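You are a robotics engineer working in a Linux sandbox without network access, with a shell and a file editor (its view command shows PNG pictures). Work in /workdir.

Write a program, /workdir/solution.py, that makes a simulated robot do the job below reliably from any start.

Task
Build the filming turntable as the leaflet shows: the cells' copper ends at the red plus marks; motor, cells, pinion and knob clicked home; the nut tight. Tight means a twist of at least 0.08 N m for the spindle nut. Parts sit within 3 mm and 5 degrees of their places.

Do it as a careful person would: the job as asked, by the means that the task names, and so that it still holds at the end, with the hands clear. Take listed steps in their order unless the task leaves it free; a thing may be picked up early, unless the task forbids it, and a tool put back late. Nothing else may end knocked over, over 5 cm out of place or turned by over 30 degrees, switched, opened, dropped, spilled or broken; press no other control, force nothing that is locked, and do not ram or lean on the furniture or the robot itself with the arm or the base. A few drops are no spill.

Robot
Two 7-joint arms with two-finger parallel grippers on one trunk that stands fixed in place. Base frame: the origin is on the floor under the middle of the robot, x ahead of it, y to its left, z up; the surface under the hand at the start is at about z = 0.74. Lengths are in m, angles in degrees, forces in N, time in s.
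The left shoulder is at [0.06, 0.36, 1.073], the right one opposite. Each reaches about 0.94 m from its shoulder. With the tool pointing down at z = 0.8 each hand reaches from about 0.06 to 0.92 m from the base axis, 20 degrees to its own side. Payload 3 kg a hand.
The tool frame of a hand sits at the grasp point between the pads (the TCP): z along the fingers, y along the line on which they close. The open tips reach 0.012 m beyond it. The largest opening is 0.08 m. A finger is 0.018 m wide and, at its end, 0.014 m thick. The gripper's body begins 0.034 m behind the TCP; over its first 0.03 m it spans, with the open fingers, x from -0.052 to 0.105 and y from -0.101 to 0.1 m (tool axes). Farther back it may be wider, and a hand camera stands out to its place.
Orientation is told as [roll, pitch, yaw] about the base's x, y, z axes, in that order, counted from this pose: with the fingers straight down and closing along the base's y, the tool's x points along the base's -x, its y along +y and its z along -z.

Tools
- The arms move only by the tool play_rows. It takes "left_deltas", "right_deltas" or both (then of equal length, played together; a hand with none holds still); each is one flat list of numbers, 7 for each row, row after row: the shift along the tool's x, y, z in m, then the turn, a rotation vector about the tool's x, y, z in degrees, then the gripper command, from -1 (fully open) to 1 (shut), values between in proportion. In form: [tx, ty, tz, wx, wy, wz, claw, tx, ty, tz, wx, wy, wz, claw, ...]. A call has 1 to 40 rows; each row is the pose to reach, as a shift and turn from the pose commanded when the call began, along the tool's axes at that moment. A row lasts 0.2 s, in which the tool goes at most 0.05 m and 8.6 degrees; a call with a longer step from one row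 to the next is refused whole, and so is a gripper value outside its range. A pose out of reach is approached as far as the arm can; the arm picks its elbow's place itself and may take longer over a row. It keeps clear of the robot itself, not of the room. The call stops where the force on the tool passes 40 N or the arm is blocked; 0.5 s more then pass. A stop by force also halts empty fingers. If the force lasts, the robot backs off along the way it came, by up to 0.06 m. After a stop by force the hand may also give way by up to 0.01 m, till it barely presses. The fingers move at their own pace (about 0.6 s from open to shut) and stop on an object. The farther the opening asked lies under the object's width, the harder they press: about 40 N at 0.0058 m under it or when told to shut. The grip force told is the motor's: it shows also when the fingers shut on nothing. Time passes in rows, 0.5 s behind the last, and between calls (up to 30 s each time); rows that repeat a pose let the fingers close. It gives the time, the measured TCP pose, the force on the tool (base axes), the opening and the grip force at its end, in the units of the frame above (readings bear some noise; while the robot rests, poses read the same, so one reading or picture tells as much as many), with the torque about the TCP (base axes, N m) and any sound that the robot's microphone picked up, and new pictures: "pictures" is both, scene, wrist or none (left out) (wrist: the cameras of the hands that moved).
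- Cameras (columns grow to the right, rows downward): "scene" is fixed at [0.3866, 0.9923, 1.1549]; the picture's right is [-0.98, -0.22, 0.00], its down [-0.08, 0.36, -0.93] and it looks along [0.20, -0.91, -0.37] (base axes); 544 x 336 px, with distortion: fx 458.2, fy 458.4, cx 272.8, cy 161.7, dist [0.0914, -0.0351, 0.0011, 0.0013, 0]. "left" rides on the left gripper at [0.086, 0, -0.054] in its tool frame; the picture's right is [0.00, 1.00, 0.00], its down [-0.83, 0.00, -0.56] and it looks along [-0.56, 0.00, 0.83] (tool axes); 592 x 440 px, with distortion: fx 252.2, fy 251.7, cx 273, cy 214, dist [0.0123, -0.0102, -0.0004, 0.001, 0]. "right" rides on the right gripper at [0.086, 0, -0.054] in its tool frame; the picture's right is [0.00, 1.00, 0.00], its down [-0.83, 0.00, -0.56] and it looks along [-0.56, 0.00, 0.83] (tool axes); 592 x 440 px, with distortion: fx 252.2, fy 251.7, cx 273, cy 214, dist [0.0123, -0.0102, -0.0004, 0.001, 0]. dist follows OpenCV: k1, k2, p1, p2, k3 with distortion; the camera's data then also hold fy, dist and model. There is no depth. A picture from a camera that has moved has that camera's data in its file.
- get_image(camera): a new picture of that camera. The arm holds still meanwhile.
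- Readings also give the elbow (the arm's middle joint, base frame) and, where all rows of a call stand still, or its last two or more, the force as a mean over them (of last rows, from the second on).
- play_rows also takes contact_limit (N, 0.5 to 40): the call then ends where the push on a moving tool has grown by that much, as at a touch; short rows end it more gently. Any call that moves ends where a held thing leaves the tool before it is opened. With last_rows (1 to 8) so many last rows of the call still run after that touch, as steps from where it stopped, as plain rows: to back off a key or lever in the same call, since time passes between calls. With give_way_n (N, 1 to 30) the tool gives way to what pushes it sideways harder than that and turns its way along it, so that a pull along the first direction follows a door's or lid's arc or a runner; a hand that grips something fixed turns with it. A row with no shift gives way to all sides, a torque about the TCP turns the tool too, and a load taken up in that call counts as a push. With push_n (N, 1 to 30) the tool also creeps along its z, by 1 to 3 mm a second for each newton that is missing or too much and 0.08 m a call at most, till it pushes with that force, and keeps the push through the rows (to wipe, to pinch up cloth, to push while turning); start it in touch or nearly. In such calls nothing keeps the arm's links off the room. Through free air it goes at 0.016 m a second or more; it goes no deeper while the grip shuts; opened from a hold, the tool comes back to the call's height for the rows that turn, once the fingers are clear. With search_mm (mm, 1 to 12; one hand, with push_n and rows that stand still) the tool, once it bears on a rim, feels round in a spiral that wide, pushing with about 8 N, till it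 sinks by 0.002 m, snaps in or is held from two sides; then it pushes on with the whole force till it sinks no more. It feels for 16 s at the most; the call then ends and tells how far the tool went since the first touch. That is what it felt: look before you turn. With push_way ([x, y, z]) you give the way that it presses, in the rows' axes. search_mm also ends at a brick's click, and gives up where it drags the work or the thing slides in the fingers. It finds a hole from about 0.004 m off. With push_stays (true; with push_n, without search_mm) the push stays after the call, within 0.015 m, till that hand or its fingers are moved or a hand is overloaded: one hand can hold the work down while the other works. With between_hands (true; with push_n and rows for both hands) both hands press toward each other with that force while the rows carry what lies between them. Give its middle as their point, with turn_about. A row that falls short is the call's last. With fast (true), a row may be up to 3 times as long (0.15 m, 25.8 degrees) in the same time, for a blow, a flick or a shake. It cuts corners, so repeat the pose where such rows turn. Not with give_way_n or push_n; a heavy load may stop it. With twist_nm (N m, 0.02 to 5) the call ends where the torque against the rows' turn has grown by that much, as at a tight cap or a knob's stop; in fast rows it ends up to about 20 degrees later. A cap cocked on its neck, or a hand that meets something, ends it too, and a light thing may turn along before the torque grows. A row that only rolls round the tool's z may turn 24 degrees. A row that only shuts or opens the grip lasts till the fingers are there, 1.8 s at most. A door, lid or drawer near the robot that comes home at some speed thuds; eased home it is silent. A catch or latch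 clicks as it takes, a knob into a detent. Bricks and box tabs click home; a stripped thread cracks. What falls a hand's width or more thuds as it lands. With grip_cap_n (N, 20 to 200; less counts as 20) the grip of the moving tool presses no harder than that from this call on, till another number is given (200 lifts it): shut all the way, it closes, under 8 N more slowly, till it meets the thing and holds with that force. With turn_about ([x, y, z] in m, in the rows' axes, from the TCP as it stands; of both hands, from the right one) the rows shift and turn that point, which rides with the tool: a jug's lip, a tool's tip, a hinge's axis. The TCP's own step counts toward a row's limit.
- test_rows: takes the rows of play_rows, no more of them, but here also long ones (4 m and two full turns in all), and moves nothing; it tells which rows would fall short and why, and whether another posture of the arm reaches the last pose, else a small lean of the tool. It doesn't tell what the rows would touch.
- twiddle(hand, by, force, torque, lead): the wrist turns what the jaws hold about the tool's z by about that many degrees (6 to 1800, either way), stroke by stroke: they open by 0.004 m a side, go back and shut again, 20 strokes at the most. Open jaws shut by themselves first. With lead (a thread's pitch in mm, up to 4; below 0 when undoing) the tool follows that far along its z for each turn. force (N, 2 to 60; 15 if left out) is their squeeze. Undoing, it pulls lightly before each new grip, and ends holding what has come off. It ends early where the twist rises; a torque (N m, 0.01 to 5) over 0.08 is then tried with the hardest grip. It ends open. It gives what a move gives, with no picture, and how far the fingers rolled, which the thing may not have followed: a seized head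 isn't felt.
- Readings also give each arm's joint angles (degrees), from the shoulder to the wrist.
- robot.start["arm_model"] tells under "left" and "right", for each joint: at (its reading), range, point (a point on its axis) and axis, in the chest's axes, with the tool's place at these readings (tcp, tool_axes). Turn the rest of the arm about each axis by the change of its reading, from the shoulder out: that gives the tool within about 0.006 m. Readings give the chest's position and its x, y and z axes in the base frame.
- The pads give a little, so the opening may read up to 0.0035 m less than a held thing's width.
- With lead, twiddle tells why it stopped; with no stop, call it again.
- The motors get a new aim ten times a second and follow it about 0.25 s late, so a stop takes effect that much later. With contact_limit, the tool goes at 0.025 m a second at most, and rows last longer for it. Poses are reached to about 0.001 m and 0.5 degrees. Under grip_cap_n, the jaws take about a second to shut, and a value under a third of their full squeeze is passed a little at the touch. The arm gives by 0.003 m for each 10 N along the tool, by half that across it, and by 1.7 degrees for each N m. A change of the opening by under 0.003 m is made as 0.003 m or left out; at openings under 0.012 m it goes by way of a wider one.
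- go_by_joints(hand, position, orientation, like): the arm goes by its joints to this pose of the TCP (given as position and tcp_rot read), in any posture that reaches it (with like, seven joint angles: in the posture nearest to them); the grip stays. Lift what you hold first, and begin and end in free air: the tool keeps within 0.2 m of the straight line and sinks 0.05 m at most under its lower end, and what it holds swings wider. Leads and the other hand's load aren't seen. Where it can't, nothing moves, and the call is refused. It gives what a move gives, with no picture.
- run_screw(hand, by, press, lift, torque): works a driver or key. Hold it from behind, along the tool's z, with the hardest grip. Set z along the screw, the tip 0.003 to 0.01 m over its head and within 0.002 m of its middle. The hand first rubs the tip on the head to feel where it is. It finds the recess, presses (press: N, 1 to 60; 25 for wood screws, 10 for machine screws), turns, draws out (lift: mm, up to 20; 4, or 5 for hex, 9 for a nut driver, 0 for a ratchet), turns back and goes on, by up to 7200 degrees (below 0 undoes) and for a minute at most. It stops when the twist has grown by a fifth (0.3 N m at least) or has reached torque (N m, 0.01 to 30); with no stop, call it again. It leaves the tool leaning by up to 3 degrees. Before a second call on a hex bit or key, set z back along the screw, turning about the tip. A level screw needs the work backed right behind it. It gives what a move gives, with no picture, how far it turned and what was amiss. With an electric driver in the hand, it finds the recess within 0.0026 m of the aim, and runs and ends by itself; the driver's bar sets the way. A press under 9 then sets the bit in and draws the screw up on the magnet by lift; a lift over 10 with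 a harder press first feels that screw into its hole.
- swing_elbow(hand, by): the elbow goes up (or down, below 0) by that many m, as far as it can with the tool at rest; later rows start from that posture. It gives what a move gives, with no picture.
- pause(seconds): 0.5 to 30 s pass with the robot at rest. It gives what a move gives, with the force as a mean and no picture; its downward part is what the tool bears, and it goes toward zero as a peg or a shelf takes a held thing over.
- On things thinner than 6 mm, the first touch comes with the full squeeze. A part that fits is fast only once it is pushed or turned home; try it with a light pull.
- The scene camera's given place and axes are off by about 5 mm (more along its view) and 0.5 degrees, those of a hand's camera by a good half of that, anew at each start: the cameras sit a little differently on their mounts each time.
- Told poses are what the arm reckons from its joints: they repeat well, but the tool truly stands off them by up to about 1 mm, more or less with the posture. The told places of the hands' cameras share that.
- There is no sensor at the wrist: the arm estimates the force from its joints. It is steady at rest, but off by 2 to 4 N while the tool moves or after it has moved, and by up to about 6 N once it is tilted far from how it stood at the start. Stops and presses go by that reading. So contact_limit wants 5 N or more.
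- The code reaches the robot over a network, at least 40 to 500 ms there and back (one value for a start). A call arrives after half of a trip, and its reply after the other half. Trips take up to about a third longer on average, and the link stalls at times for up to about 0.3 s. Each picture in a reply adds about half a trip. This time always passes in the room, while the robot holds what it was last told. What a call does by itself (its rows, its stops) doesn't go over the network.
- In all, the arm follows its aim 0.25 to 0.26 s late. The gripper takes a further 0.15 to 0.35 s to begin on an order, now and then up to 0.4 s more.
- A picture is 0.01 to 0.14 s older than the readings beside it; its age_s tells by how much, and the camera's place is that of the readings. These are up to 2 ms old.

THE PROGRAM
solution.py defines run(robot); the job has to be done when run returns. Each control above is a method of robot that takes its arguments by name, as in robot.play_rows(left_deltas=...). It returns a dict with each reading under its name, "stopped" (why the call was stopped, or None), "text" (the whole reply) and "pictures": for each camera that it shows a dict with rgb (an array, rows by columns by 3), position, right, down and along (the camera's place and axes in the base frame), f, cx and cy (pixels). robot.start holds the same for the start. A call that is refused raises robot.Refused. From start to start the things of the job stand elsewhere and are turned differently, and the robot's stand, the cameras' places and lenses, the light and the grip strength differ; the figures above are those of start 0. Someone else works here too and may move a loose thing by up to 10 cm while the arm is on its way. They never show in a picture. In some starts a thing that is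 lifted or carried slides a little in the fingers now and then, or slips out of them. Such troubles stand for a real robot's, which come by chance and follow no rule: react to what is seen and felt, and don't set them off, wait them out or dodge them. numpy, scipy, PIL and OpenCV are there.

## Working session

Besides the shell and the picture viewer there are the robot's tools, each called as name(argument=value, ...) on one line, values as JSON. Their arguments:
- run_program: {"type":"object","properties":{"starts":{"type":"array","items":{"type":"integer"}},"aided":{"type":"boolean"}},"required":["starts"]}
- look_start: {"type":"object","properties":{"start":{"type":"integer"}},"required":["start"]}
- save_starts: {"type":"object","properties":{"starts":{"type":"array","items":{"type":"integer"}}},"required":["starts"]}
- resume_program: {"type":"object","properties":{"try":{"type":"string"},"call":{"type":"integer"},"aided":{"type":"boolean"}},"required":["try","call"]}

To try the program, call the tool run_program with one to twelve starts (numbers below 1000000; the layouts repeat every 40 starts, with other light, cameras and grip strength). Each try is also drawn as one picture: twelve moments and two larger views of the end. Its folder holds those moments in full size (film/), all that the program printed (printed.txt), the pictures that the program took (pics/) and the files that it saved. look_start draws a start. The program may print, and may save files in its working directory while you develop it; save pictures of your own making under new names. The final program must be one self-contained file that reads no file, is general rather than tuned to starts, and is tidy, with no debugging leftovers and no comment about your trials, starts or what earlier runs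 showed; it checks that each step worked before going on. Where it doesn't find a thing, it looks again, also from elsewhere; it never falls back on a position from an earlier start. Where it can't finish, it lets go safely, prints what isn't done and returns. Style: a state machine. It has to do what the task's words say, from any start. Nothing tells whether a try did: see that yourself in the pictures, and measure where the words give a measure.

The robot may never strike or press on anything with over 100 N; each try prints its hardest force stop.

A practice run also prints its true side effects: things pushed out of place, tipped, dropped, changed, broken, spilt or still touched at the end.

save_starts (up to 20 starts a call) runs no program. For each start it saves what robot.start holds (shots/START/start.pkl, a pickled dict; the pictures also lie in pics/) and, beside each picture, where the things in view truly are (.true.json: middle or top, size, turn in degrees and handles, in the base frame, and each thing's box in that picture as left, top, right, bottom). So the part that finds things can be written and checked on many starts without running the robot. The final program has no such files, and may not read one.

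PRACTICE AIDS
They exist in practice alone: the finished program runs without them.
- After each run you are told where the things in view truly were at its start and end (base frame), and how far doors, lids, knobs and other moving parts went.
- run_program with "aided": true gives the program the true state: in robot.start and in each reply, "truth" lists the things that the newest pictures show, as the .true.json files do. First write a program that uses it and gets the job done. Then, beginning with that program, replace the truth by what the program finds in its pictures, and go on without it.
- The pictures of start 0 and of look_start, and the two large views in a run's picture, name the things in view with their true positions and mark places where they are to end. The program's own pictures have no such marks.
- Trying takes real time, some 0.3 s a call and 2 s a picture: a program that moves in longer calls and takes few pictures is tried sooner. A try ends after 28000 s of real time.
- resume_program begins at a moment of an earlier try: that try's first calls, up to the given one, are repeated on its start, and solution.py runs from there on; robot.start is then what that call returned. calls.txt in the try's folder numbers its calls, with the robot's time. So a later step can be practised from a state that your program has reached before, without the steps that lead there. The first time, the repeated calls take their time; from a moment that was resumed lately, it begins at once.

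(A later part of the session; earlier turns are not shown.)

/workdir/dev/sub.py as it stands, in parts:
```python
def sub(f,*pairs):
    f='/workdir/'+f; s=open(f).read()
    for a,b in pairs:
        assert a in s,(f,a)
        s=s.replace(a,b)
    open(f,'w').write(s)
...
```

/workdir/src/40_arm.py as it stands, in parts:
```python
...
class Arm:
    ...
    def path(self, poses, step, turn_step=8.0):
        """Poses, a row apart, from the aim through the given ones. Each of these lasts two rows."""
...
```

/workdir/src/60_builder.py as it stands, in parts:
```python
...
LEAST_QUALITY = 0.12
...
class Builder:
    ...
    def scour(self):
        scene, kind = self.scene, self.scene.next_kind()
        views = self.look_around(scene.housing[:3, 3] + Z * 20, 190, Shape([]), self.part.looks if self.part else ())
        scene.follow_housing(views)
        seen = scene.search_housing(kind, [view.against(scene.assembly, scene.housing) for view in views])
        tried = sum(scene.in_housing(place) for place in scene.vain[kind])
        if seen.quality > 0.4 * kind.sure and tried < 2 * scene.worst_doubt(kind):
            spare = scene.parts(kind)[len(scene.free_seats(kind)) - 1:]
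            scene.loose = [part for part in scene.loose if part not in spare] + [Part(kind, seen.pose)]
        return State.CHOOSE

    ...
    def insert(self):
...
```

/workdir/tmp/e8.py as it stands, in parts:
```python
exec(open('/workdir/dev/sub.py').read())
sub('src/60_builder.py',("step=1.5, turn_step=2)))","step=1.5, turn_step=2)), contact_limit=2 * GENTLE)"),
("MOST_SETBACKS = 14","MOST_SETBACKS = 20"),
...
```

```bash
cd /workdir && cat src/20_kit.py src/50_plan.py
```

```text
# ---------------------------------------------------------------------------------------------
# The kit and the hand
# ---------------------------------------------------------------------------------------------

def cradle(x, y, floor):
    """Two U-shaped saddles for a cell that lies along y."""
    for dy in (-18, 18):
        ys = (y + dy - 3, y + dy + 3)
        yield Block((x - 7.6, x + 7.6), ys, (floor, floor + 4))
        for sign in (-1, 1):
            yield Block((x + sign * 7.6, x + sign * 10.6), ys, (floor, floor + 11))


def fork(within, floor, top):
    """Two slotted plates for a roller whose axle lies along y."""
    for sign in (-1, 1):
        ys = (sign * 5.9, sign * 8.9)
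        yield Block((-2.5, 2.5), ys, (floor, top - 7), within=within)
        for side in (-1, 1):
            yield Block((side * 2.5, side * 6.6), ys, (floor, top), within=within)


FORKS = [level_frame(0, 0, 0, yaw) @ frame((0, 70, 0)) for yaw in (-120, 120, 0)]
PLUS_MARKS = [(45, -19), (-45, -19)]
POST = (19.3, -39.5)

HOUSING = Shape(
    [Round(90, 2, 34, bore=86), Round(86, 2, 6),
     Round(8, 6, 24), Round(4, 24, 65),
     Round(16.8, 6, 12, bore=14.4, at=(0, -52)),
     Round(5, 6, 24, at=POST), Round(2, 24, 37, at=POST),
     Block((-126, -88), (-21, 21), (0, 21.6)), Round(3, 22, 30, at=(-108, 0))]
    + [s for x in (45, -45) for s in cradle(x, 18, 6)]
    + [Block((x - 5, x + 5), ys, (6, 23)) for x in (45, -45) for ys in ((-10.5, -7), (43, 46.5))]
    + [s for place in FORKS for s in fork(place, 6, 35)]
    + [Block((x - a, x + a), (y - b, y + b), (6, 6.3), 'red')
       for x, y in PLUS_MARKS for a, b in ((4, 0.8), (0.8, 4))],
    spacing=2.5, patch=6)

RIM = Shape(HOUSING.solids[:2], spacing=4, patch=15)

SLAB = Shape([Block((-165, 165), (-400, 400), (TABLE_Z - BOARD_Z, 0), 'board')])
HOLDERS = Shape(
    [s for x in (-60, -110) for s in cradle(x, 165, 0)]
    + [s for x in (-5, 45, 95) for s in fork(frame((x, 165, 0)), 0, 19)]
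    + [Block((-35, 65), (y - 3, y + 3), (0, 7)) for y in (245, 345)]
    + [Round(12, 0, 7, at=(-25, -225)), Round(3.5, 7, 11, at=(-25, -225)),
       Round(6, 0, 7, at=(-100, -215)), Round(1.5, 7, 11, at=(-100, -215)),
       Round(5, 0, 7, at=(-35, -150)), Round(1.5, 7, 11, at=(-35, -150))],
    spacing=2, patch=4)
LEAFLET = Shape([Block((-3, 3), (-235, 235), zs, paint, within=frame((165, 0, -8), turn(Y * 36)))
                 for zs, paint in (((0, 70), 'grey'), ((70, 330), 'many'))])
BENCH_FRONT, BENCH_HALF = -425, 620         # from the board's middle; a wall may stand at either end
WALLS = Shape([Block((-400, 400), (sign * BENCH_HALF, sign * 900), (0, 500)) for sign in (-1, 1)])

MOTOR = Shape([Round(13.7, -13, -5, 'steel'), Round(13.7, -5, 1.5, 'navy'), Round(13.7, 1.5, 3.8, 'steel'),
               Round(4.5, 3.8, 5, 'brass'), Round(2, 5, 13, 'steel')])
CELL = Shape([Round(7.1, -24, 11, 'green'), Round(7.1, 11, 24, 'copper', 'green')])
PINION = Shape([Round(9, -4.5, 4.5, 'brass', bore=2.05, toothed=True)], patch=2)
SMALL_GEAR = Shape([Round(14.3, -6, 0, 'red', bore=2.2, toothed=True), Round(6.3, 0, 6, 'red', bore=2.2)])
LARGE_GEAR = Shape([Round(30.2, -7, -1, 'blue', bore=4.15, toothed=True), Round(12, -1, 7, 'blue', bore=4.15)],
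                   spacing=2, patch=4)
ROLLER = Shape([Round(8, -5, 5, 'orange', bevel=1.2), Round(2, -11, -5, 'steel'), Round(2, 5, 11, 'steel')],
               spacing=1.2, patch=2)
KNOB = Shape([Round(11, -8, 2.5, 'black'), Round(11, 2.5, 7.8, 'black', bevel=1), Round(8, 7.5, 8.3, 'mirror')])
PLATTER = Shape([Round(92, -8, -4, 'black', bore=4.15), Round(85.6, -4, -3.9, 'mirror', bore=83.8),
                 Round(17, -4, 8, 'black', 'steel', bore=4.15)], spacing=4, patch=10)
NUT = Shape([Round(13, -6.5, 6.5, 'steel', bore=4.05)])
PLINTH = Shape([Round(28, -15, 16), Round(17.5, -15.3, -15)], spacing=2.5, patch=5)


@dataclass(frozen=True, eq=False)
class Kind:
    """A kind of part. Heights along its axis count from its middle, rises from its seat."""
    name: str
    shape: Shape
    paint: str                  # the paint that it is spotted by
    seats: list                 # its places, in the housing's frame
    width: float                # across where it is gripped
    entry: float                # the rise at which it can first touch
    mouth: float                # below this rise it has found its way in
    levels: tuple = (0,)        # heights at which it may be gripped, the best first
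    makeshift: tuple = ()       # further heights, and skews of the hand, for shifting it out of a tight spot
    floor: float = -99          # the fingertips stay above this height
    slant: float = 35           # how far the hand may lean while seating it
    clicks: bool = False
    lies: bool = False          # its axis is level, at rest and in its seat
    reversible: bool = False    # its two ends are alike
    blinds: bool = False        # it fills the camera's view when held
    lead: float = 0             # the pitch of its thread
    leeway: float = 2.5         # how far off its seat it may seem to be
    sure: float = 0.17          # the quality of a close sighting that can be trusted


LEAFLET_ORDER = [
    Kind('motor', MOTOR, 'steel', [frame((0, -52, 19))], width=27.4, entry=7, mouth=5,
         floor=-4.5, clicks=True, sure=0.28),
    Kind('cell', CELL, 'green', [axis_frame((x, 18, 17), -Y) for x, _ in PLUS_MARKS], width=14.2,
         entry=13, mouth=7, levels=(0, -3, 3, -6, 6), makeshift=((11, 0), (15, 0), (19, 0), (0, 90)),
         clicks=True, lies=True),
    Kind('pinion', PINION, 'brass', [frame((0, -52, 28.5))], width=17.4, entry=8, mouth=4,
         floor=-4.5, clicks=True, reversible=True),
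    Kind('small gear', SMALL_GEAR, 'red', [frame((*POST, 30))], width=12.6, entry=14, mouth=9,
         levels=(3.2,), makeshift=((-3, 0),), floor=0.8),
    Kind('large gear', LARGE_GEAR, 'blue', [frame((0, 0, 31))], width=23.4, entry=42, mouth=36,
         levels=(3.5,), makeshift=((-4, 0),), floor=0),
    Kind('roller', ROLLER, 'orange', [place @ axis_frame((0, 0, 30), Y) for place in FORKS], width=15.8,
         entry=13, mouth=4, makeshift=((0, 15), (0, 30), (0, 45), (0, 60), (0, 75), (0, 90)),
         lies=True, reversible=True),
    Kind('knob', KNOB, 'black', [frame((-108, 0, 30))], width=22, entry=9, mouth=5, levels=(2,),
         clicks=True, sure=0.22),
    Kind('platter', PLATTER, 'black', [frame((0, 0, 46.7))], width=34, entry=27.5, mouth=22.5,
         levels=(3,), floor=-2.5, blinds=True),
    Kind('nut', NUT, 'steel', [frame((0, 0, 60.8))], width=26, entry=12, mouth=9, levels=(1,),
         floor=-4.5, slant=3, reversible=True, lead=1.25, sure=0.39),
    Kind('plinth', PLINTH, 'grey', [frame((0, 0, 58))], width=56, entry=26, mouth=15, levels=(9,),
         leeway=1.6, sure=0.53),
]
LOOK_ALIKES = [kind for kind in LEAFLET_ORDER if kind.shape in (MOTOR, KNOB, NUT)]

FINGER_TIP, PAD_GIVE = 12.0, 1.0
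HAND_BODY = Shape([Block((-20, 20), (-101, 101), (-60, -34)), Block((-30, 30), (-103, 103), (-110, -60)),
                   Block((-53, -30), (-18, 18), (-85, -45)), Block((73, 111), (-16, 16), (-84, -46)),
                   Round(55, -250, -110)], spacing=5, patch=5)
FINGER = Shape([Block((-9, 9), (0, 14.5), (-7, FINGER_TIP)), Block((-9.5, 9.5), (8, 20), (-15, -7)),
                Block((-10.5, 10.5), (10, 26.5), (-34, -15))], spacing=3, patch=3.5)


def fingers(opening):
    return [solid for yaw in (0, 180) for solid in FINGER.at(level_frame(0, 0, 0, yaw) @ frame(Y * opening / 2))]


@lru_cache(maxsize=None)
def hand_cloud(narrow, wide):
    """Points, in the tool's frame, on all that the hand sweeps between two openings."""
    def underside(shape):
        return np.vstack([shape.creases[0], shape.faces[0][shape.faces[1][:, 2] > 0]])

    tips = underside(Shape(fingers(wide), FINGER.spacing, FINGER.patch))
    pads = underside(Shape(fingers(narrow + 6), FINGER.spacing, FINGER.patch))
    swept = np.vstack([tips, pads[np.abs(pads[:, 1]) < wide / 2 + 10]])
    return np.vstack([underside(HAND_BODY) + Z * 2, swept[np.abs(swept[:, 1]) > narrow / 2 + 2.9]])


# ---------------------------------------------------------------------------------------------
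# Planning
# ---------------------------------------------------------------------------------------------

PICK_GAP, RELEASE_GAP, PINCH_GAP = 4.0, 2.5, 1.25       # between a pad and the part
SPINS = np.array([level_frame(0, 0, 0, yaw) for yaw in range(0, 360, 10)])


@dataclass
class Hold:
    """A way to hold a part: the tool's pose in the part's frame, and the width between the pads."""
    pose: np.ndarray
    width: float
    cost: float = 0.0


@dataclass
class Goals:
    """Poses that would do for a part, what each costs, and the seat that each stands for."""
    poses: np.ndarray
    costs: np.ndarray
    seats: list
    gap: float = RELEASE_GAP
    slant: float = 52
    roll: float = 20


@dataclass
class Move:
    cost: float
    arm: Arm
    hold: Hold
    grasp: np.ndarray           # the tool's pose at the pick
    place: np.ndarray           # the part's pose at the end, in the housing's frame
    seat: Seat                  # None where the part is only set down
    gap: float = PICK_GAP


@lru_cache(maxsize=None)
def holds(kind, makeshift=False):
    """The holds square across a part, and on request those that only serve to shift it."""
    grips = [(level, 0, 0, kind.floor, kind.width, 0.2 * rank) for rank, level in enumerate(kind.levels)]
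    for (level, skew), sign in itertools.product(kind.makeshift * makeshift, (-1, 1) if kind.lies else (1,)):
        width = round(np.ptp(kind.shape.cloud @ turn(X * skew)[:, 1]))
        grips += [(sign * level, sign * skew, side, -99, width, 1.5 + abs(side) / 4)
                  for side in ((0, -5, 5) if skew or not kind.lies else (0,))]
    found = []
    for (level, skew, side, floor, width, cost), pitch in itertools.product(grips, range(-180, 180, 5)):
        cos, sin = np.cos(np.radians(pitch)), abs(np.sin(np.radians(pitch)))
        if skew and (sin < 0.7 or pitch % 10):
            continue
        deepest = (level - floor - 9 * sin) / cos if cos > 0.6 else 7
        rotation = turn(X * skew) @ hand_rotation(0, pitch)
        for beyond in sorted({min(option, deepest) for option in (7, 5.5, 4, 2)}):
            pose = frame(Z * level + rotation @ (side, 0, beyond - FINGER_TIP), rotation)
            x, y, z = carry(inverse(pose), kind.shape.cloud).T
            widest = 2 * np.abs(y[(np.abs(x) < 9) & (z < FINGER_TIP - 0.1)]).max(initial=0)
            if beyond >= 3.5 * sin * sin and (skew or abs(widest - width) < 2):
                found.append(Hold(pose, width, cost + 0.3 * (7 - beyond)))
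    return found


def pinches(part):
    """Holds by the top of a part as it lies. They are less sure than the others, but need less room."""
    for yaw, pitch, roll in itertools.product(range(0, 360, 10), (0, -20, 20), (0, -15, 15)):
        rotation = part.pose[:3, :3].T @ hand_rotation(heading(part.pose[:3, 2]) + yaw, pitch) @ turn(X * roll)
        x, y, z = (part.kind.shape.cloud @ rotation).T
        for side in (0, -3, 3, -6, 6, -9, 9, -15, 15, -20, 20):
            gripped, passed = np.abs(x - side) < 7, np.abs(x - side) < 10.5
            for depth in (4, 6, 8, 10) if gripped.any() else ():
                tip = z[gripped].min() + depth
                inner, outer = gripped & (z < tip), passed & (z < tip + 2)
                low, high = y[inner].min(), y[inner].max()
                askew = abs(x[inner & (y < low + 0.5)].mean() - x[inner & (y > high - 0.5)].mean())
                if high - low > max(np.ptp(y[outer]) - 0.8, 2.5 * askew, 3.5):
                    yield Hold(frame(rotation @ (side, (low + high) / 2, tip - FINGER_TIP), rotation),
                               round(high - low), 8 + abs(side) / 5 + 12 / depth + 20 / (high - low))


def efforts(arm, hold, goals):
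    """What each goal costs with this hold, apart from crowding."""
    tools = goals.poses @ hold.pose
    lean = angle_between(tools[:, :3, 2], -Z)
    roll = np.abs(90 - angle_between(tools[:, :3, 1], Z))
    fits = (lean <= goals.slant) & (roll <= goals.roll)
    costs = np.full(len(tools), np.inf)
    if fits.any():
        costs[fits] = (goals.costs + lean / 15 + roll / 8)[fits] + arm.effort(tools[fits])
    return costs


def best_goal(arm, hold, goals, terrain, bound=np.inf):
    """The cost and the index of the best goal for this hold, or (inf, None)."""
    costs, cloud = efforts(arm, hold, goals), hand_cloud(hold.width, hold.width + 2 * goals.gap)
    best, order = (np.inf, None), np.argsort(costs)
    for first in range(0, len(order), 8):
        batch = order[first:first + 8]
        batch = batch[costs[batch] < min(bound, best[0])]
        if not len(batch):
            break
        totals = costs[batch] + terrain.crowding(goals.poses[batch] @ hold.pose, cloud)
        if totals.min() < best[0]:
            best = totals.min(), batch[totals.argmin()]
    return best


def pick_goals(pose):
    return Goals(pose @ SPINS, np.zeros(len(SPINS)), [None] * len(SPINS), gap=PICK_GAP)


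def seat_goals(kind, scene):
    """The part in any of its free seats, best with the camera looking in over the housing."""
    flips = [np.eye(4)] + [frame(0, turn(Y * 180))] * (kind.lies and kind.reversible)
    seats, poses = zip(*((seat, scene.housing @ seat.pose @ flip @ spin)
                         for seat in scene.free_seats(kind) for flip in flips for spin in SPINS))
    poses = np.array(poses)
    inward = (scene.housing - poses)[:, :3, 3] * (1, 1, 0)
    facing = np.sum(np.cross(poses[:, :3, 1], Z) * inward, axis=1)
    balks = np.array([seat.balks for seat in seats])
    return Goals(poses, (1 - np.clip(facing / 50, -1, 1)) * 0.6 + balks - balks.min(), seats, slant=kind.slant, roll=6)


def resting_pose(kind, spot, yaw, tilt):
    attitude = level_frame(0, 0, 0, yaw) @ frame(0, turn(Y * tilt))
    return shifted(attitude, (*spot, BOARD_Z - carry(attitude, kind.shape.cloud)[:, 2].min()))


def clears_board(kind, hold):
    tools = resting_pose(kind, (0, 0), 0, 90 * kind.lies) @ SPINS @ hold.pose
    cloud = hand_cloud(hold.width, hold.width + 2 * PICK_GAP)
    return (cloud @ tools[:, 2, :3].T + tools[:, 2, 3]).min(axis=0).max() > BOARD_Z + 0.8


def rest_goals(part, seats, terrain, arms):
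    """The part set down on the board; the costs include those of taking it on to a seat."""
    kind, onward = part.kind, []
    for arm in arms:
        best = np.inf, None
        for hold in holds(kind):
            cost = hold.cost + best_goal(arm, hold, seats, terrain, best[0] - hold.cost)[0]
            if cost < best[0] and clears_board(kind, hold):
                best = cost, hold
        onward += [(arm, *best)] if best[1] else []

    def later(pose):
        return min((cost + best_goal(arm, hold, pick_goals(pose), terrain)[0] for arm, cost, hold in onward),
                   default=np.inf)

    def bother(spot):
        farthest = max(np.linalg.norm(spot - arm.shoulder[:2]) for arm in arms)
        return 3 * ramp(farthest, 660, 860) + np.linalg.norm(spot - part.pose[:2, 3]) / 300

    # A part that is let go at a slant falls level. One that should stand may, failing that, lie or be upside down.
    if kind.lies:
        tilts = {tilt: abs(tilt - 90) / 8 for tilt in range(60, 121, 10)}
    else:
        tilts = {**{tilt: tilt / 8 for tilt in range(0, 41, 10)}, 75: 14, 90: 12, 95: 15, 110: 27, 180: 40}
    tilts.update({-tilt: cost for tilt, cost in tilts.items()})
    poses, costs = [], []
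    for spot in distinct(sorted(terrain.free_spots(kind.shape.radius + 12), key=bother), 45, 12):
        there = bother(spot) / 3 + (0 if kind.lies else later(resting_pose(kind, spot, 0, 0)))
        for yaw in range(0, 360, 20):
            lying = {side: later(resting_pose(kind, spot, yaw, 90 * side)) if kind.lies else 0 for side in (-1, 1)}
            poses += [resting_pose(kind, spot, yaw, tilt) for tilt in tilts]
            costs += [there + cost + lying[1 if tilt > 0 else -1] for tilt, cost in tilts.items()]
    return Goals(np.reshape(poses, (-1, 4, 4)), np.array(costs), [None] * len(poses),
                 slant=62 if part.pose[2, 2] < -0.7 else Goals.slant)


def plan_move(scene, arms, candidates, picks, goals, terrain, bound):
    """The easiest way for one of the arms to take a part from one of the picks to one of the goals, or None."""
    least_goal, best = goals.costs.min(initial=np.inf), None
    options = [(hold.cost + 0.5 * arm.parked + efforts(arm, hold, picks).min(), arm, hold)
               for hold in candidates for arm in arms]
    for least, arm, hold in sorted(options, key=lambda option: option[0]):
        if least + least_goal >= bound:
            break
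        cost = hold.cost + 0.5 * arm.parked
        pick_cost, pick = best_goal(arm, hold, picks, terrain, bound - cost - least_goal)
        if pick is not None:
            goal_cost, goal = best_goal(arm, hold, goals, terrain, bound - cost - pick_cost)
            if cost + pick_cost + goal_cost < bound:
                bound = cost + pick_cost + goal_cost
                best = Move(bound, arm, hold, picks.poses[pick] @ hold.pose,
                            inverse(scene.housing) @ goals.poses[goal], goals.seats[goal], picks.gap)
    return best


def plan_part(part, scene, arms, patience):
    """Takes the part to its seat, or first to a better place if that saves more than the patience."""
    terrain, picks, seats = scene.terrain(part), pick_goals(part.pose), seat_goals(part.kind, scene)
    best = plan_move(scene, arms, holds(part.kind), picks, seats, terrain, 40)
    if best and best.cost < 5 + patience:
        return best
    rests = rest_goals(part, seats, terrain, arms)
    bound = best.cost - patience if best else 80
    best = plan_move(scene, arms, holds(part.kind, True), picks, rests, terrain, bound) or best
    if best and best.cost < 16 + patience:
        return best
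    as_it_lies = Goals(part.pose[None], np.zeros(1), [None], gap=PINCH_GAP)
    bound = best.cost - patience if best else 80
    return plan_move(scene, arms, pinches(part), as_it_lies, rests, terrain, bound) or best


def touches(part):
    """The tool's poses in which the ends of the shut fingers rest on the top of a part, and what each costs."""
    cloud = carry(part.pose, part.kind.shape.cloud)
    top = cloud[cloud[:, 2] > cloud[:, 2].max() - 1.5].mean(axis=0)
    for yaw, pitch, roll in itertools.product(range(0, 360, 10), (0, -12, 12, -24, 24), (0, -12, 12)):
        rotation = hand_rotation(yaw, pitch) @ turn(X * roll)
        points = (cloud - top) @ rotation
        for x, y, _ in lattice(3, 6, 9, 0):
            under = points[(np.abs(points[:, 0] - x) < 9) & (np.abs(points[:, 1] - y) < 14), 2].min()
            if under > -2.5:
                yield (frame(top + rotation @ (x, y, under - FINGER_TIP), rotation),
                       np.hypot(x / 5, y / 8) + np.hypot(pitch, roll) / 12)


def glide(part, change):
    """The motion that shifts a part by x and y and turns it about its own middle by the yaw."""
    middle = frame(part.pose[:3, 3])
    return middle @ level_frame(change[0], change[1], 0, change[2]) @ inverse(middle)


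def drags(part, terrain, arms):
    """Glides of a part over the floor, with their costs: the nearer one ends to where holds have room, the better."""
    cloud = carry(part.pose, part.kind.shape.cloud[::2])
    scale = np.array([1, 1, np.radians(part.kind.shape.radius)])
    changes = lattice(3, 30, 30, 0 if abs(part.pose[2, 2]) > 0.9 else 6) * (1, 1, 7)
    inside = terrain.covers(cloud + 2 * Z)
    for share in np.linspace(1, 0, 8, endpoint=False):
        met = np.array([terrain.covers(carry(glide(part, share * change), cloud) + 2 * Z) for change in changes])
        changes = changes[np.mean(met > inside, axis=1) < 0.012]
    motions, room = np.array([glide(part, change) for change in changes]), np.full(len(changes), 1e-9)
    options = list(pinches(part))
    for hold in options[::len(options) // 200 + 1]:
        tool, hand = part.pose @ hold.pose, hand_cloud(hold.width, hold.width + 2 * PINCH_GAP)
        if min(arm.effort(tool[None]) for arm in arms) < np.inf:
            room += 1 / terrain.crowding(motions, carry(tool, hand[hand[:, 2] > -20][::2])).clip(2)
    costs = np.min(np.linalg.norm((changes[:, None] - changes) * scale, axis=2) / 2 - 2 * np.log(room), axis=1)
    lengths = np.linalg.norm(changes * scale, axis=1)
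    costs += lengths / 10 + np.abs(changes[:, 2]) / 20
    return [(changes[k], costs[k]) for k in np.argsort(costs) if lengths[k] > 4]


def plan_drag(part, scene, arms):
    """Draws a part that can't be gripped by its top to a better place. None if even that can't be done."""
    terrain, hand, best = scene.terrain(part), hand_cloud(0, 0), None
    poses, costs = map(np.array, zip(*touches(part)))
    strains = np.array([arm.effort(poses) + 0.5 * arm.parked for arm in arms])
    costs += strains.min(axis=0) + terrain.crowding(poses, hand[hand[:, 2] > -20]) / 2
    chosen = [k for k in np.argsort(costs)[:120] if costs[k] < np.inf]
    for change, cost in drags(part, terrain, arms)[:100] if chosen else ():
        if best and cost + costs.min() >= best.cost:
            break
        totals = cost + costs[chosen] + np.max([terrain.crowding(glide(part, share * change) @ poses[chosen], hand[::2])
                                                for share in np.linspace(0, 1, 5)], axis=0) / 2
        if totals.min() < (best.cost if best else np.inf):
            k = chosen[totals.argmin()]
            best = Move(totals.min(), arms[strains[:, k].argmin()], Hold(inverse(part.pose) @ poses[k], 0), poses[k],
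                        inverse(scene.housing) @ glide(part, change) @ part.pose, None)
    return best


def plan_set_down(part, held, move, scene, arms):
    """The move, changed so that it ends on the board; failing that, where it began."""
    terrain, hold = scene.terrain(part), Hold(inverse(held), move.hold.width)
    rests = rest_goals(part, seat_goals(part.kind, scene), terrain, arms)
    best = best_goal(move.arm, hold, rests, terrain)[1]
    place = move.grasp @ held if best is None else rests.poses[best]
    return Move(0, move.arm, hold, move.grasp, inverse(scene.housing) @ place, None)


def viewpoints(arm, target, distance, terrain, cover, used):
    """Two poses from which the arm's camera sees the target from different sides, and their cost."""
    outward = heading(target - arm.shoulder)
    options = list(itertools.product((0, 40, 90), (0, 15, 30), range(0, 360, 20)))
    poses = np.array([looking_pose(target, distance + farther,
                                   turn(turn(Z * outward) @ Y * -lean) @ hand_rotation(outward + yaw))
                      for farther, lean, yaw in options])
    eyes = poses[:, :3, :3] @ CAMERA_PLACE + poses[:, :3, 3]
    around = target + lattice(8, 8, 8, 0) + Z * 4
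    costs = arm.effort(poses) + np.array(options) @ (1 / 40, 1 / 15, 0)
    costs += np.where(terrain.gaps(poses, hand_cloud(FULL_OPENING, FULL_OPENING))[:, -1] > 15, 0, np.inf)
    costs += 4 * ramp(angle_between(eyes - target, Z), 45, 70)
    costs += [5 * cover.hides(eye, around).mean() if cost < np.inf else 0 for eye, cost in zip(eyes, costs)]
    costs += sum(2 * ramp(np.linalg.norm(eyes - carry(pose, CAMERA_PLACE), axis=1), 50, 20) for pose in used)
    sights = unit(eyes - target)
    turning = angle_between(poses[:, :3, 0], arm.aim[:3, 0]) / 150
    pairs = (costs + turning)[:, None] + costs + 6 * ramp(sights @ sights.T, 0.76, 0.95) - sights @ sights.T
    first, second = np.unravel_index(pairs.argmin(), pairs.shape)
    return pairs.min(), poses[first], poses[second]
```

```bash
cd /workdir && python3 - <<'EOF'
import sys; sys.path.insert(0,'dev')
from sub import sub
sub('src/60_builder.py',("if seen.quality > 0.4 * kind.sure and tried","if seen.quality > max(LEAST_QUALITY, 0.4 * kind.sure) and tried"))
EOF
dev/build.sh dev/log.py && awk 'length>120' src/*.py; rm -rf tmp/src_045; cp -r src tmp/src_045
```

```text
(no output)
```

run_program(starts=[311,279,305,306,307,309,310,312,313,315,316,318], aided=true)

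```text
start 311: the program ran to its end; ended at 1091 s after 492 calls; force stops 1, the hardest at 40 N; side effects: none; picture: runs/045_start311/film.png
truly, at the start (base frame, m): small gear middle [0.544, -0.085, 0.754], turned -31.0 degrees; large gear middle [0.68, -0.13, 0.762], turned -90.0 degrees; orange roller middle [0.8, 0.164, 0.756], turned 106.0 degrees; orange roller middle [0.849, 0.273, 0.756], turned 11.0 degrees; orange roller middle [0.734, 0.307, 0.756], turned 44.0 degrees; black platter middle [0.735, 0.474, 0.759], turned 40.0 degrees; display plinth middle [0.759, -0.051, 0.764], turned 72.0 degrees; gear motor middle [0.553, -0.159, 0.761], turned 37.0 degrees; green cell middle [0.557, 0.337, 0.755], turned -92.0 degrees; green cell middle [0.645, 0.26, 0.759], turned -90.0 degrees; brass pinion middle [0.67, -0.055, 0.759], turned -90.0 degrees; speed knob middle [0.52, -0.276, 0.751], turned 95.0 degrees; spindle nut middle [0.807, -0.204, 0.754], turned 157.0 degrees; turntable housing middle [0.657, 0.095, 0.78], turned -90.0 degrees; blue kit board middle [0.705, 0.095, 0.753], turned -90.0 degrees
truly, at the end (base frame, m): black platter middle [0.675, 0.094, 0.794], turned -17.0 degrees; display plinth middle [0.675, 0.094, 0.806], turned 92.0 degrees; speed knob middle [0.567, 0.095, 0.778], turned 145.0 degrees; spindle nut middle [0.675, 0.094, 0.809], turned -172.0 degrees
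Setback: the motor is not where it was
The turntable is built.
sim 1091 s, cpu 82 s, rss 347 MB, elbow out [174, 291]

start 279: the program ran to its end; ended at 1177 s after 637 calls; force stops 14, the hardest at 67 N; side effects: none; picture: runs/045_start279/film.png
truly, at the start (base frame, m): small gear middle [0.597, -0.284, 0.754], turned 41.0 degrees; large gear middle [0.73, -0.28, 0.762], turned -90.0 degrees; orange roller middle [0.797, -0.17, 0.756], turned 9.0 degrees; orange roller middle [0.842, 0.016, 0.756], turned -65.0 degrees; orange roller middle [0.853, -0.034, 0.756], turned 152.0 degrees; black platter middle [0.79, 0.247, 0.763], turned -90.0 degrees; display plinth middle [0.836, -0.239, 0.764], turned 16.0 degrees; gear motor middle [0.702, -0.347, 0.761], turned -43.0 degrees; green cell middle [0.645, 0.11, 0.759], turned -90.0 degrees; green cell middle [0.695, 0.11, 0.759], turned -90.0 degrees; brass pinion middle [0.72, -0.205, 0.759], turned -90.0 degrees; speed knob middle [0.611, -0.422, 0.756], turned -29.0 degrees; spindle nut middle [0.74, -0.461, 0.751], turned 153.0 degrees
truly, at the end (base frame, m): black platter middle [0.615, 0.049, 0.798], turned -130.0 degrees; display plinth middle [0.848, -0.234, 0.764], turned 16.0 degrees; speed knob middle [0.509, 0.043, 0.771], turned -24.0 degrees; spindle nut middle [0.741, -0.466, 0.746], turned 138.0 degrees
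et there: stopped in row 9 (right hand): the force on the tool passed its limit at 47 N (the readings are from after the stop); the commanded pose is now the measured one
Setback: the right hand did not get there: stopped in row 9 (right hand): the force on the tool passed its limit at 40 N (the readings are from after the stop); the commanded pose is now the measured one
Setback: the right hand did not get there: stopped in row 9 (right hand): the force on the tool passed its limit at 42 N (the readings are from after the stop); the commanded pose is now the measured one
Setback: the right hand did not get there: stopped in row 11 (right hand): the force on the tool passed its limit at 45 N (the readings are from after the stop); the commanded pose is now the measured one
Setback: the right hand did not get there: stopped in row 5 (right hand): the force on the tool passed its limit at 46 N (the readings are from after the stop); the commanded pose is now the measured one
Setback: the right hand did not get there: stopped in row 12 (right hand): the force on the tool passed its limit at 42 N (the readings are from after the stop); the commanded pose is now the measured one
Setback: the right hand did not get there: stopped in row 12 (right hand): the force on the tool passed its limit at 44 N (the readings are from after the stop); the commanded pose is now the measured one
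Setback: the right hand did not get there: stopped in row 11 (right hand): the force on the tool passed its limit at 40 N (the readings are from after the stop); the commanded pose is now the measured one
Setback: the right hand did not get there: stopped in row 11 (right hand): the force on the tool passed its limit at 45 N (the readings are from after the stop); the commanded pose is now the measured one
Setback: the right hand did not get there: stopped in row 12 (right hand): the force on the tool passed its limit at 67 N (the readings are from after the stop); the commanded pose is now the measured one
Setback: the right hand did not get there: stopped in row 7 (right hand): the force on the tool passed its limit at 43 N (the readings are from after the stop); the commanded pose is now the measured one
Setback: the right hand did not get there: stopped in row 10 (right hand): the force on the tool passed its limit at 40 N (the readings are from after the stop); the commanded pose is now the measured one
Not done: nut, plinth
sim 1177 s, cpu 123 s, rss 846 MB, elbow out [264, 216]

start 305: the program ran to its end; ended at 1117 s after 556 calls; force stops 0; side effects: none; picture: runs/045_start305/film.png
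truly, at the start (base frame, m): small gear middle [0.475, -0.083, 0.746], turned 13.0 degrees; large gear middle [0.698, -0.258, 0.755], turned -170.0 degrees; orange roller middle [0.781, 0.098, 0.756], turned -38.0 degrees; orange roller middle [0.794, 0.2, 0.756], turned -156.0 degrees; orange roller middle [0.771, 0.009, 0.756], turned 130.0 degrees; black platter middle [0.648, 0.399, 0.762], turned 31.0 degrees; display plinth middle [0.68, -0.13, 0.764], turned -111.0 degrees; gear motor middle [0.51, -0.179, 0.761], turned -9.0 degrees; green cell middle [0.477, 0.255, 0.747], turned -83.0 degrees; green cell middle [0.569, 0.165, 0.755], turned 22.0 degrees; brass pinion middle [0.62, -0.105, 0.759], turned -90.0 degrees; speed knob middle [0.52, -0.334, 0.756], turned -11.0 degrees; spindle nut middle [0.693, -0.327, 0.754], turned 24.0 degrees; turntable housing middle [0.607, 0.045, 0.78], turned -90.0 degrees; blue kit board middle [0.655, 0.045, 0.753], turned -90.0 degrees; turntable leaflet middle [0.929, 0.012, 0.873], turned -89.0 degrees
truly, at the end (base frame, m): black platter middle [0.623, 0.044, 0.794], turned 78.0 degrees; display plinth middle [0.624, 0.044, 0.806], turned -2.0 degrees; speed knob middle [0.516, 0.045, 0.778], turned -12.0 degrees
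Setback: the right hand did not get there: stopped in row 4 (right hand): the held thing left the tool; the commanded pose is now the measured one
Setback: the right hand did not get there: stopped in row 5 (right hand): the held thing left the tool; the commanded pose is now the measured one
The turntable is built.
sim 1117 s, cpu 94 s, rss 349 MB, elbow out [205, 247]

start 306: the program ran to its end; ended at 1065 s after 506 calls; force stops 0; side effects: none; picture: runs/045_start306/film.png
truly, at the start (base frame, m): small gear middle [0.509, -0.079, 0.754], turned 100.0 degrees; large gear middle [0.724, -0.235, 0.755], turned -133.0 degrees; orange roller middle [0.753, 0.182, 0.756], turned -82.0 degrees; orange roller middle [0.657, 0.283, 0.756], turned -26.0 degrees; orange roller middle [0.771, 0.034, 0.756], turned 140.0 degrees; black platter middle [0.746, 0.443, 0.761], turned -168.0 degrees; display plinth middle [0.757, -0.047, 0.764], turned -65.0 degrees; gear motor middle [0.497, -0.145, 0.761], turned 119.0 degrees; green cell middle [0.5, 0.262, 0.755], turned 152.0 degrees; green cell middle [0.595, 0.304, 0.755], turned 6.0 degrees; brass pinion middle [0.62, -0.055, 0.759], turned -90.0 degrees; speed knob middle [0.597, -0.295, 0.756], turned 50.0 degrees; spindle nut middle [0.627, -0.247, 0.754], turned 79.0 degrees; turntable housing middle [0.607, 0.095, 0.78], turned -90.0 degrees; blue kit board middle [0.655, 0.095, 0.753], turned -90.0 degrees
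truly, at the end (base frame, m): black platter middle [0.624, 0.092, 0.794], turned 133.0 degrees; display plinth middle [0.625, 0.092, 0.806], turned -46.0 degrees; speed knob middle [0.516, 0.093, 0.778], turned 45.0 degrees; spindle nut middle [0.624, 0.092, 0.809], turned 130.0 degrees
Setback: the left hand did not get there: stopped in row 13 (left hand): the held thing left the tool; the commanded pose is now the measured one
The turntable is built.
sim 1065 s, cpu 85 s, rss 351 MB, elbow out [169, 306]

start 307: the program ran to its end; ended at 1138 s after 483 calls; force stops 0; side effects: none; picture: runs/045_start307/film.png
truly, at the start (base frame, m): small gear middle [0.568, -0.158, 0.754], turned 54.0 degrees; large gear middle [0.713, -0.207, 0.755], turned 86.0 degrees; orange roller middle [0.76, 0.013, 0.756], turned 46.0 degrees; orange roller middle [0.771, 0.117, 0.756], turned -162.0 degrees; orange roller middle [0.775, 0.186, 0.756], turned -55.0 degrees; black platter middle [0.748, 0.445, 0.761], turned -86.0 degrees; display plinth middle [0.72, -0.105, 0.764], turned -90.0 degrees; gear motor middle [0.41, -0.047, 0.753], turned 19.0 degrees; green cell middle [0.51, 0.332, 0.755], turned 148.0 degrees; green cell middle [0.596, 0.331, 0.755], turned 154.0 degrees; brass pinion middle [0.62, -0.055, 0.759], turned -90.0 degrees; speed knob middle [0.575, -0.243, 0.756], turned 49.0 degrees; spindle nut middle [0.804, -0.157, 0.754], turned 171.0 degrees; turntable housing middle [0.607, 0.095, 0.78], turned -90.0 degrees; blue kit board middle [0.655, 0.095, 0.753], turned -90.0 degrees
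truly, at the end (base frame, m): black platter middle [0.623, 0.091, 0.794], turned 142.0 degrees; display plinth middle [0.624, 0.09, 0.806], turned -22.0 degrees; speed knob middle [0.515, 0.094, 0.778], turned 47.0 degrees
The turntable is built.
sim 1138 s, cpu 77 s, rss 345 MB, elbow out [179, 304]

start 309: the program ran to its end; ended at 963 s after 470 calls; force stops 0; side effects: none; picture: runs/045_start309/film.png
truly, at the start (base frame, m): small gear middle [0.526, -0.106, 0.746], turned -2.0 degrees; large gear middle [0.828, -0.197, 0.755], turned 23.0 degrees; orange roller middle [0.8, 0.135, 0.756], turned 173.0 degrees; orange roller middle [0.849, 0.076, 0.756], turned -3.0 degrees; orange roller middle [0.83, 0.011, 0.756], turned -4.0 degrees; black platter middle [0.736, 0.433, 0.763], turned -95.0 degrees; display plinth middle [0.769, -0.054, 0.764], turned -167.0 degrees; gear motor middle [0.541, -0.154, 0.761], turned 33.0 degrees; green cell middle [0.561, 0.227, 0.755], turned -34.0 degrees; green cell middle [0.628, 0.229, 0.755], turned -87.0 degrees; brass pinion middle [0.67, -0.055, 0.759], turned -90.0 degrees; speed knob middle [0.64, -0.291, 0.756], turned 48.0 degrees; spindle nut middle [0.68, -0.236, 0.754], turned -22.0 degrees; turntable housing middle [0.657, 0.095, 0.78], turned -90.0 degrees; blue kit board middle [0.705, 0.095, 0.753], turned -90.0 degrees
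truly, at the end (base frame, m): black platter middle [0.674, 0.093, 0.794], turned 163.0 degrees; display plinth middle [0.674, 0.093, 0.806], turned -150.0 degrees; speed knob middle [0.566, 0.096, 0.778], turned 46.0 degrees; spindle nut middle [0.674, 0.093, 0.809], turned 50.0 degrees
The turntable is built.
sim 963 s, cpu 79 s, rss 346 MB, elbow out [167, 311]

start 310: the program ran to its end; ended at 1082 s after 543 calls; force stops 1, the hardest at 40 N; side effects: none; picture: runs/045_start310/film.png
truly, at the start (base frame, m): small gear middle [0.462, -0.188, 0.746], turned -107.0 degrees; large gear middle [0.628, -0.342, 0.755], turned -109.0 degrees; orange roller middle [0.75, 0.068, 0.756], turned -156.0 degrees; orange roller middle [0.754, 0.004, 0.756], turned 84.0 degrees; orange roller middle [0.802, 0.247, 0.756], turned 120.0 degrees; black platter middle [0.704, 0.433, 0.758], turned 80.0 degrees; display plinth middle [0.779, -0.148, 0.764], turned 173.0 degrees; gear motor middle [0.493, -0.133, 0.761], turned 90.0 degrees; green cell middle [0.477, 0.188, 0.752], turned 167.0 degrees; green cell middle [0.595, 0.21, 0.759], turned -90.0 degrees; brass pinion middle [0.62, -0.105, 0.759], turned -90.0 degrees; speed knob middle [0.431, -0.256, 0.748], turned 176.0 degrees; spindle nut middle [0.713, -0.225, 0.754], turned 54.0 degrees; turntable housing middle [0.607, 0.045, 0.78], turned -90.0 degrees; blue kit board middle [0.655, 0.045, 0.753], turned -90.0 degrees
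truly, at the end (base frame, m): black platter middle [0.621, 0.036, 0.794], turned 129.0 degrees; display plinth middle [0.621, 0.036, 0.806], turned -156.0 degrees; speed knob middle [0.515, 0.054, 0.778], turned -93.0 degrees
Setback: the motor does not sit right
Setback: the motor has not clicked
Not done: a click is missing since the motor was put in
sim 1082 s, cpu 88 s, rss 351 MB, elbow out [197, 264]

start 312: the program ran to its end; ended at 917 s after 422 calls; force stops 0; side effects: none; picture: runs/045_start312/film.png
truly, at the start (base frame, m): small gear middle [0.593, -0.146, 0.754], turned -62.0 degrees; large gear middle [0.704, -0.31, 0.755], turned -96.0 degrees; orange roller middle [0.761, 0.082, 0.756], turned -8.0 degrees; orange roller middle [0.771, 0.122, 0.756], turned 13.0 degrees; orange roller middle [0.682, -0.074, 0.756], turned 136.0 degrees; black platter middle [0.736, 0.402, 0.762], turned 98.0 degrees; display plinth middle [0.755, -0.106, 0.764], turned -68.0 degrees; gear motor middle [0.501, -0.222, 0.761], turned -70.0 degrees; green cell middle [0.505, 0.207, 0.755], turned -42.0 degrees; green cell middle [0.595, 0.21, 0.759], turned -90.0 degrees; brass pinion middle [0.62, -0.105, 0.759], turned -90.0 degrees; speed knob middle [0.579, -0.32, 0.756], turned 104.0 degrees; spindle nut middle [0.765, -0.205, 0.754], turned -141.0 degrees; turntable housing middle [0.607, 0.045, 0.78], turned -90.0 degrees; blue kit board middle [0.655, 0.045, 0.753], turned -90.0 degrees
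truly, at the end (base frame, m): black platter middle [0.626, 0.047, 0.794], turned 37.0 degrees; display plinth middle [0.626, 0.048, 0.806], turned -69.0 degrees; speed knob middle [0.518, 0.049, 0.778], turned 103.0 degrees
The turntable is built.
sim 917 s, cpu 68 s, rss 349 MB, elbow out [231, 269]

start 313: the program ran to its end; ended at 1020 s after 416 calls; force stops 0; side effects: none; picture: runs/045_start313/film.png
truly, at the start (base frame, m): small gear middle [0.609, -0.034, 0.754], turned -168.0 degrees; large gear middle [0.68, -0.13, 0.762], turned -90.0 degrees; orange roller middle [0.797, 0.171, 0.756], turned -161.0 degrees; orange roller middle [0.822, 0.224, 0.756], turned 18.0 degrees; orange roller middle [0.843, 0.185, 0.756], turned -155.0 degrees; black platter middle [0.715, 0.454, 0.762], turned 96.0 degrees; display plinth middle [0.8, -0.063, 0.764], turned -60.0 degrees; gear motor middle [0.484, -0.088, 0.753], turned 13.0 degrees; green cell middle [0.56, 0.314, 0.755], turned 29.0 degrees; green cell middle [0.645, 0.26, 0.759], turned -90.0 degrees; brass pinion middle [0.67, -0.055, 0.759], turned -90.0 degrees; speed knob middle [0.645, -0.226, 0.756], turned 44.0 degrees; spindle nut middle [0.676, -0.295, 0.754], turned 139.0 degrees; turntable housing middle [0.657, 0.095, 0.78], turned -90.0 degrees; blue kit board middle [0.705, 0.095, 0.753], turned -90.0 degrees
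truly, at the end (base frame, m): black platter middle [0.673, 0.094, 0.794], turned 128.0 degrees; display plinth middle [0.673, 0.094, 0.806], turned -42.0 degrees; speed knob middle [0.565, 0.094, 0.778], turned 43.0 degrees; spindle nut middle [0.673, 0.094, 0.809], turned 165.0 degrees
The turntable is built.
sim 1020 s, cpu 70 s, rss 354 MB, elbow out [165, 301]

start 315: the program ran to its end; ended at 972 s after 463 calls; force stops 0; side effects: none; picture: runs/045_start315/film.png
truly, at the start (base frame, m): small gear middle [0.481, -0.126, 0.751], turned -84.0 degrees; large gear middle [0.75, -0.191, 0.755], turned 9.0 degrees; orange roller middle [0.782, 0.078, 0.756], turned 74.0 degrees; orange roller middle [0.686, 0.273, 0.756], turned -8.0 degrees; orange roller middle [0.75, 0.147, 0.756], turned 138.0 degrees; black platter middle [0.749, 0.436, 0.761], turned -82.0 degrees; display plinth middle [0.758, -0.098, 0.764], turned 80.0 degrees; gear motor middle [0.494, -0.057, 0.761], turned 154.0 degrees; green cell middle [0.525, 0.322, 0.755], turned -27.0 degrees; green cell middle [0.595, 0.26, 0.759], turned -90.0 degrees; brass pinion middle [0.62, -0.055, 0.759], turned -90.0 degrees; speed knob middle [0.531, -0.175, 0.756], turned 138.0 degrees; spindle nut middle [0.681, -0.27, 0.754], turned 71.0 degrees; turntable housing middle [0.607, 0.095, 0.78], turned -90.0 degrees; blue kit board middle [0.655, 0.095, 0.753], turned -90.0 degrees
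truly, at the end (base frame, m): black platter middle [0.623, 0.095, 0.794], turned -112.0 degrees; display plinth middle [0.622, 0.094, 0.806], turned 98.0 degrees; speed knob middle [0.515, 0.098, 0.778], turned 135.0 degrees; spindle nut middle [0.623, 0.095, 0.809], turned 49.0 degrees
Setback: the cell has moved
Setback: the cell is not where it was
The turntable is built.
sim 972 s, cpu 79 s, rss 345 MB, elbow out [172, 331]

start 316: the program ran to its end; ended at 932 s after 469 calls; force stops 0; side effects: none; picture: runs/045_start316/film.png
truly, at the start (base frame, m): small gear middle [0.455, -0.171, 0.746], turned -39.0 degrees; large gear middle [0.63, -0.18, 0.762], turned -90.0 degrees; orange roller middle [0.638, 0.247, 0.756], turned -99.0 degrees; orange roller middle [0.762, -0.019, 0.756], turned -80.0 degrees; orange roller middle [0.741, 0.084, 0.756], turned 78.0 degrees; black platter middle [0.687, 0.429, 0.759], turned 11.0 degrees; display plinth middle [0.742, -0.161, 0.764], turned -152.0 degrees; gear motor middle [0.439, -0.076, 0.753], turned -138.0 degrees; green cell middle [0.415, 0.23, 0.747], turned -116.0 degrees; green cell middle [0.512, 0.258, 0.755], turned -109.0 degrees; brass pinion middle [0.62, -0.105, 0.759], turned -90.0 degrees; speed knob middle [0.558, -0.268, 0.756], turned -123.0 degrees; spindle nut middle [0.696, -0.255, 0.754], turned 125.0 degrees; turntable housing middle [0.607, 0.045, 0.78], turned -90.0 degrees; blue kit board middle [0.655, 0.045, 0.753], turned -90.0 degrees; turntable leaflet middle [0.925, 0.045, 0.873], turned -90.0 degrees
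truly, at the end (base frame, m): black platter middle [0.621, 0.045, 0.794], turned 73.0 degrees; display plinth middle [0.621, 0.045, 0.806], turned -92.0 degrees; speed knob middle [0.514, 0.045, 0.778], turned -123.0 degrees; spindle nut middle [0.622, 0.045, 0.809], turned 173.0 degrees
The turntable is built.
sim 932 s, cpu 76 s, rss 358 MB, elbow out [227, 261]

start 318: the program ran to its end; ended at 1056 s after 456 calls; force stops 0; side effects: none; picture: runs/045_start318/film.png
truly, at the start (base frame, m): small gear middle [0.51, -0.162, 0.754], turned -79.0 degrees; large gear middle [0.622, -0.36, 0.754], turned 50.0 degrees; orange roller middle [0.771, 0.169, 0.756], turned -148.0 degrees; orange roller middle [0.65, 0.161, 0.756], turned -140.0 degrees; orange roller middle [0.795, 0.007, 0.756], turned -91.0 degrees; black platter middle [0.673, 0.359, 0.763], turned 99.0 degrees; display plinth middle [0.693, -0.121, 0.764], turned 20.0 degrees; gear motor middle [0.38, -0.083, 0.753], turned -32.0 degrees; green cell middle [0.516, 0.29, 0.755], turned -134.0 degrees; green cell middle [0.595, 0.21, 0.759], turned -90.0 degrees; brass pinion middle [0.62, -0.105, 0.759], turned -90.0 degrees; speed knob middle [0.525, -0.325, 0.756], turned -21.0 degrees; spindle nut middle [0.699, -0.268, 0.754], turned 48.0 degrees; turntable housing middle [0.607, 0.045, 0.78], turned -90.0 degrees; blue kit board middle [0.655, 0.045, 0.753], turned -90.0 degrees; turntable leaflet middle [0.929, 0.062, 0.873], turned -89.0 degrees
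truly, at the end (base frame, m): black platter middle [0.623, 0.044, 0.794], turned 79.0 degrees; display plinth middle [0.624, 0.044, 0.806], turned 61.0 degrees; speed knob middle [0.515, 0.043, 0.778], turned -18.0 degrees; spindle nut middle [0.623, 0.045, 0.809], turned -174.0 degrees
The turntable is built.
sim 1056 s, cpu 71 s, rss 351 MB, elbow out [184, 288]
```

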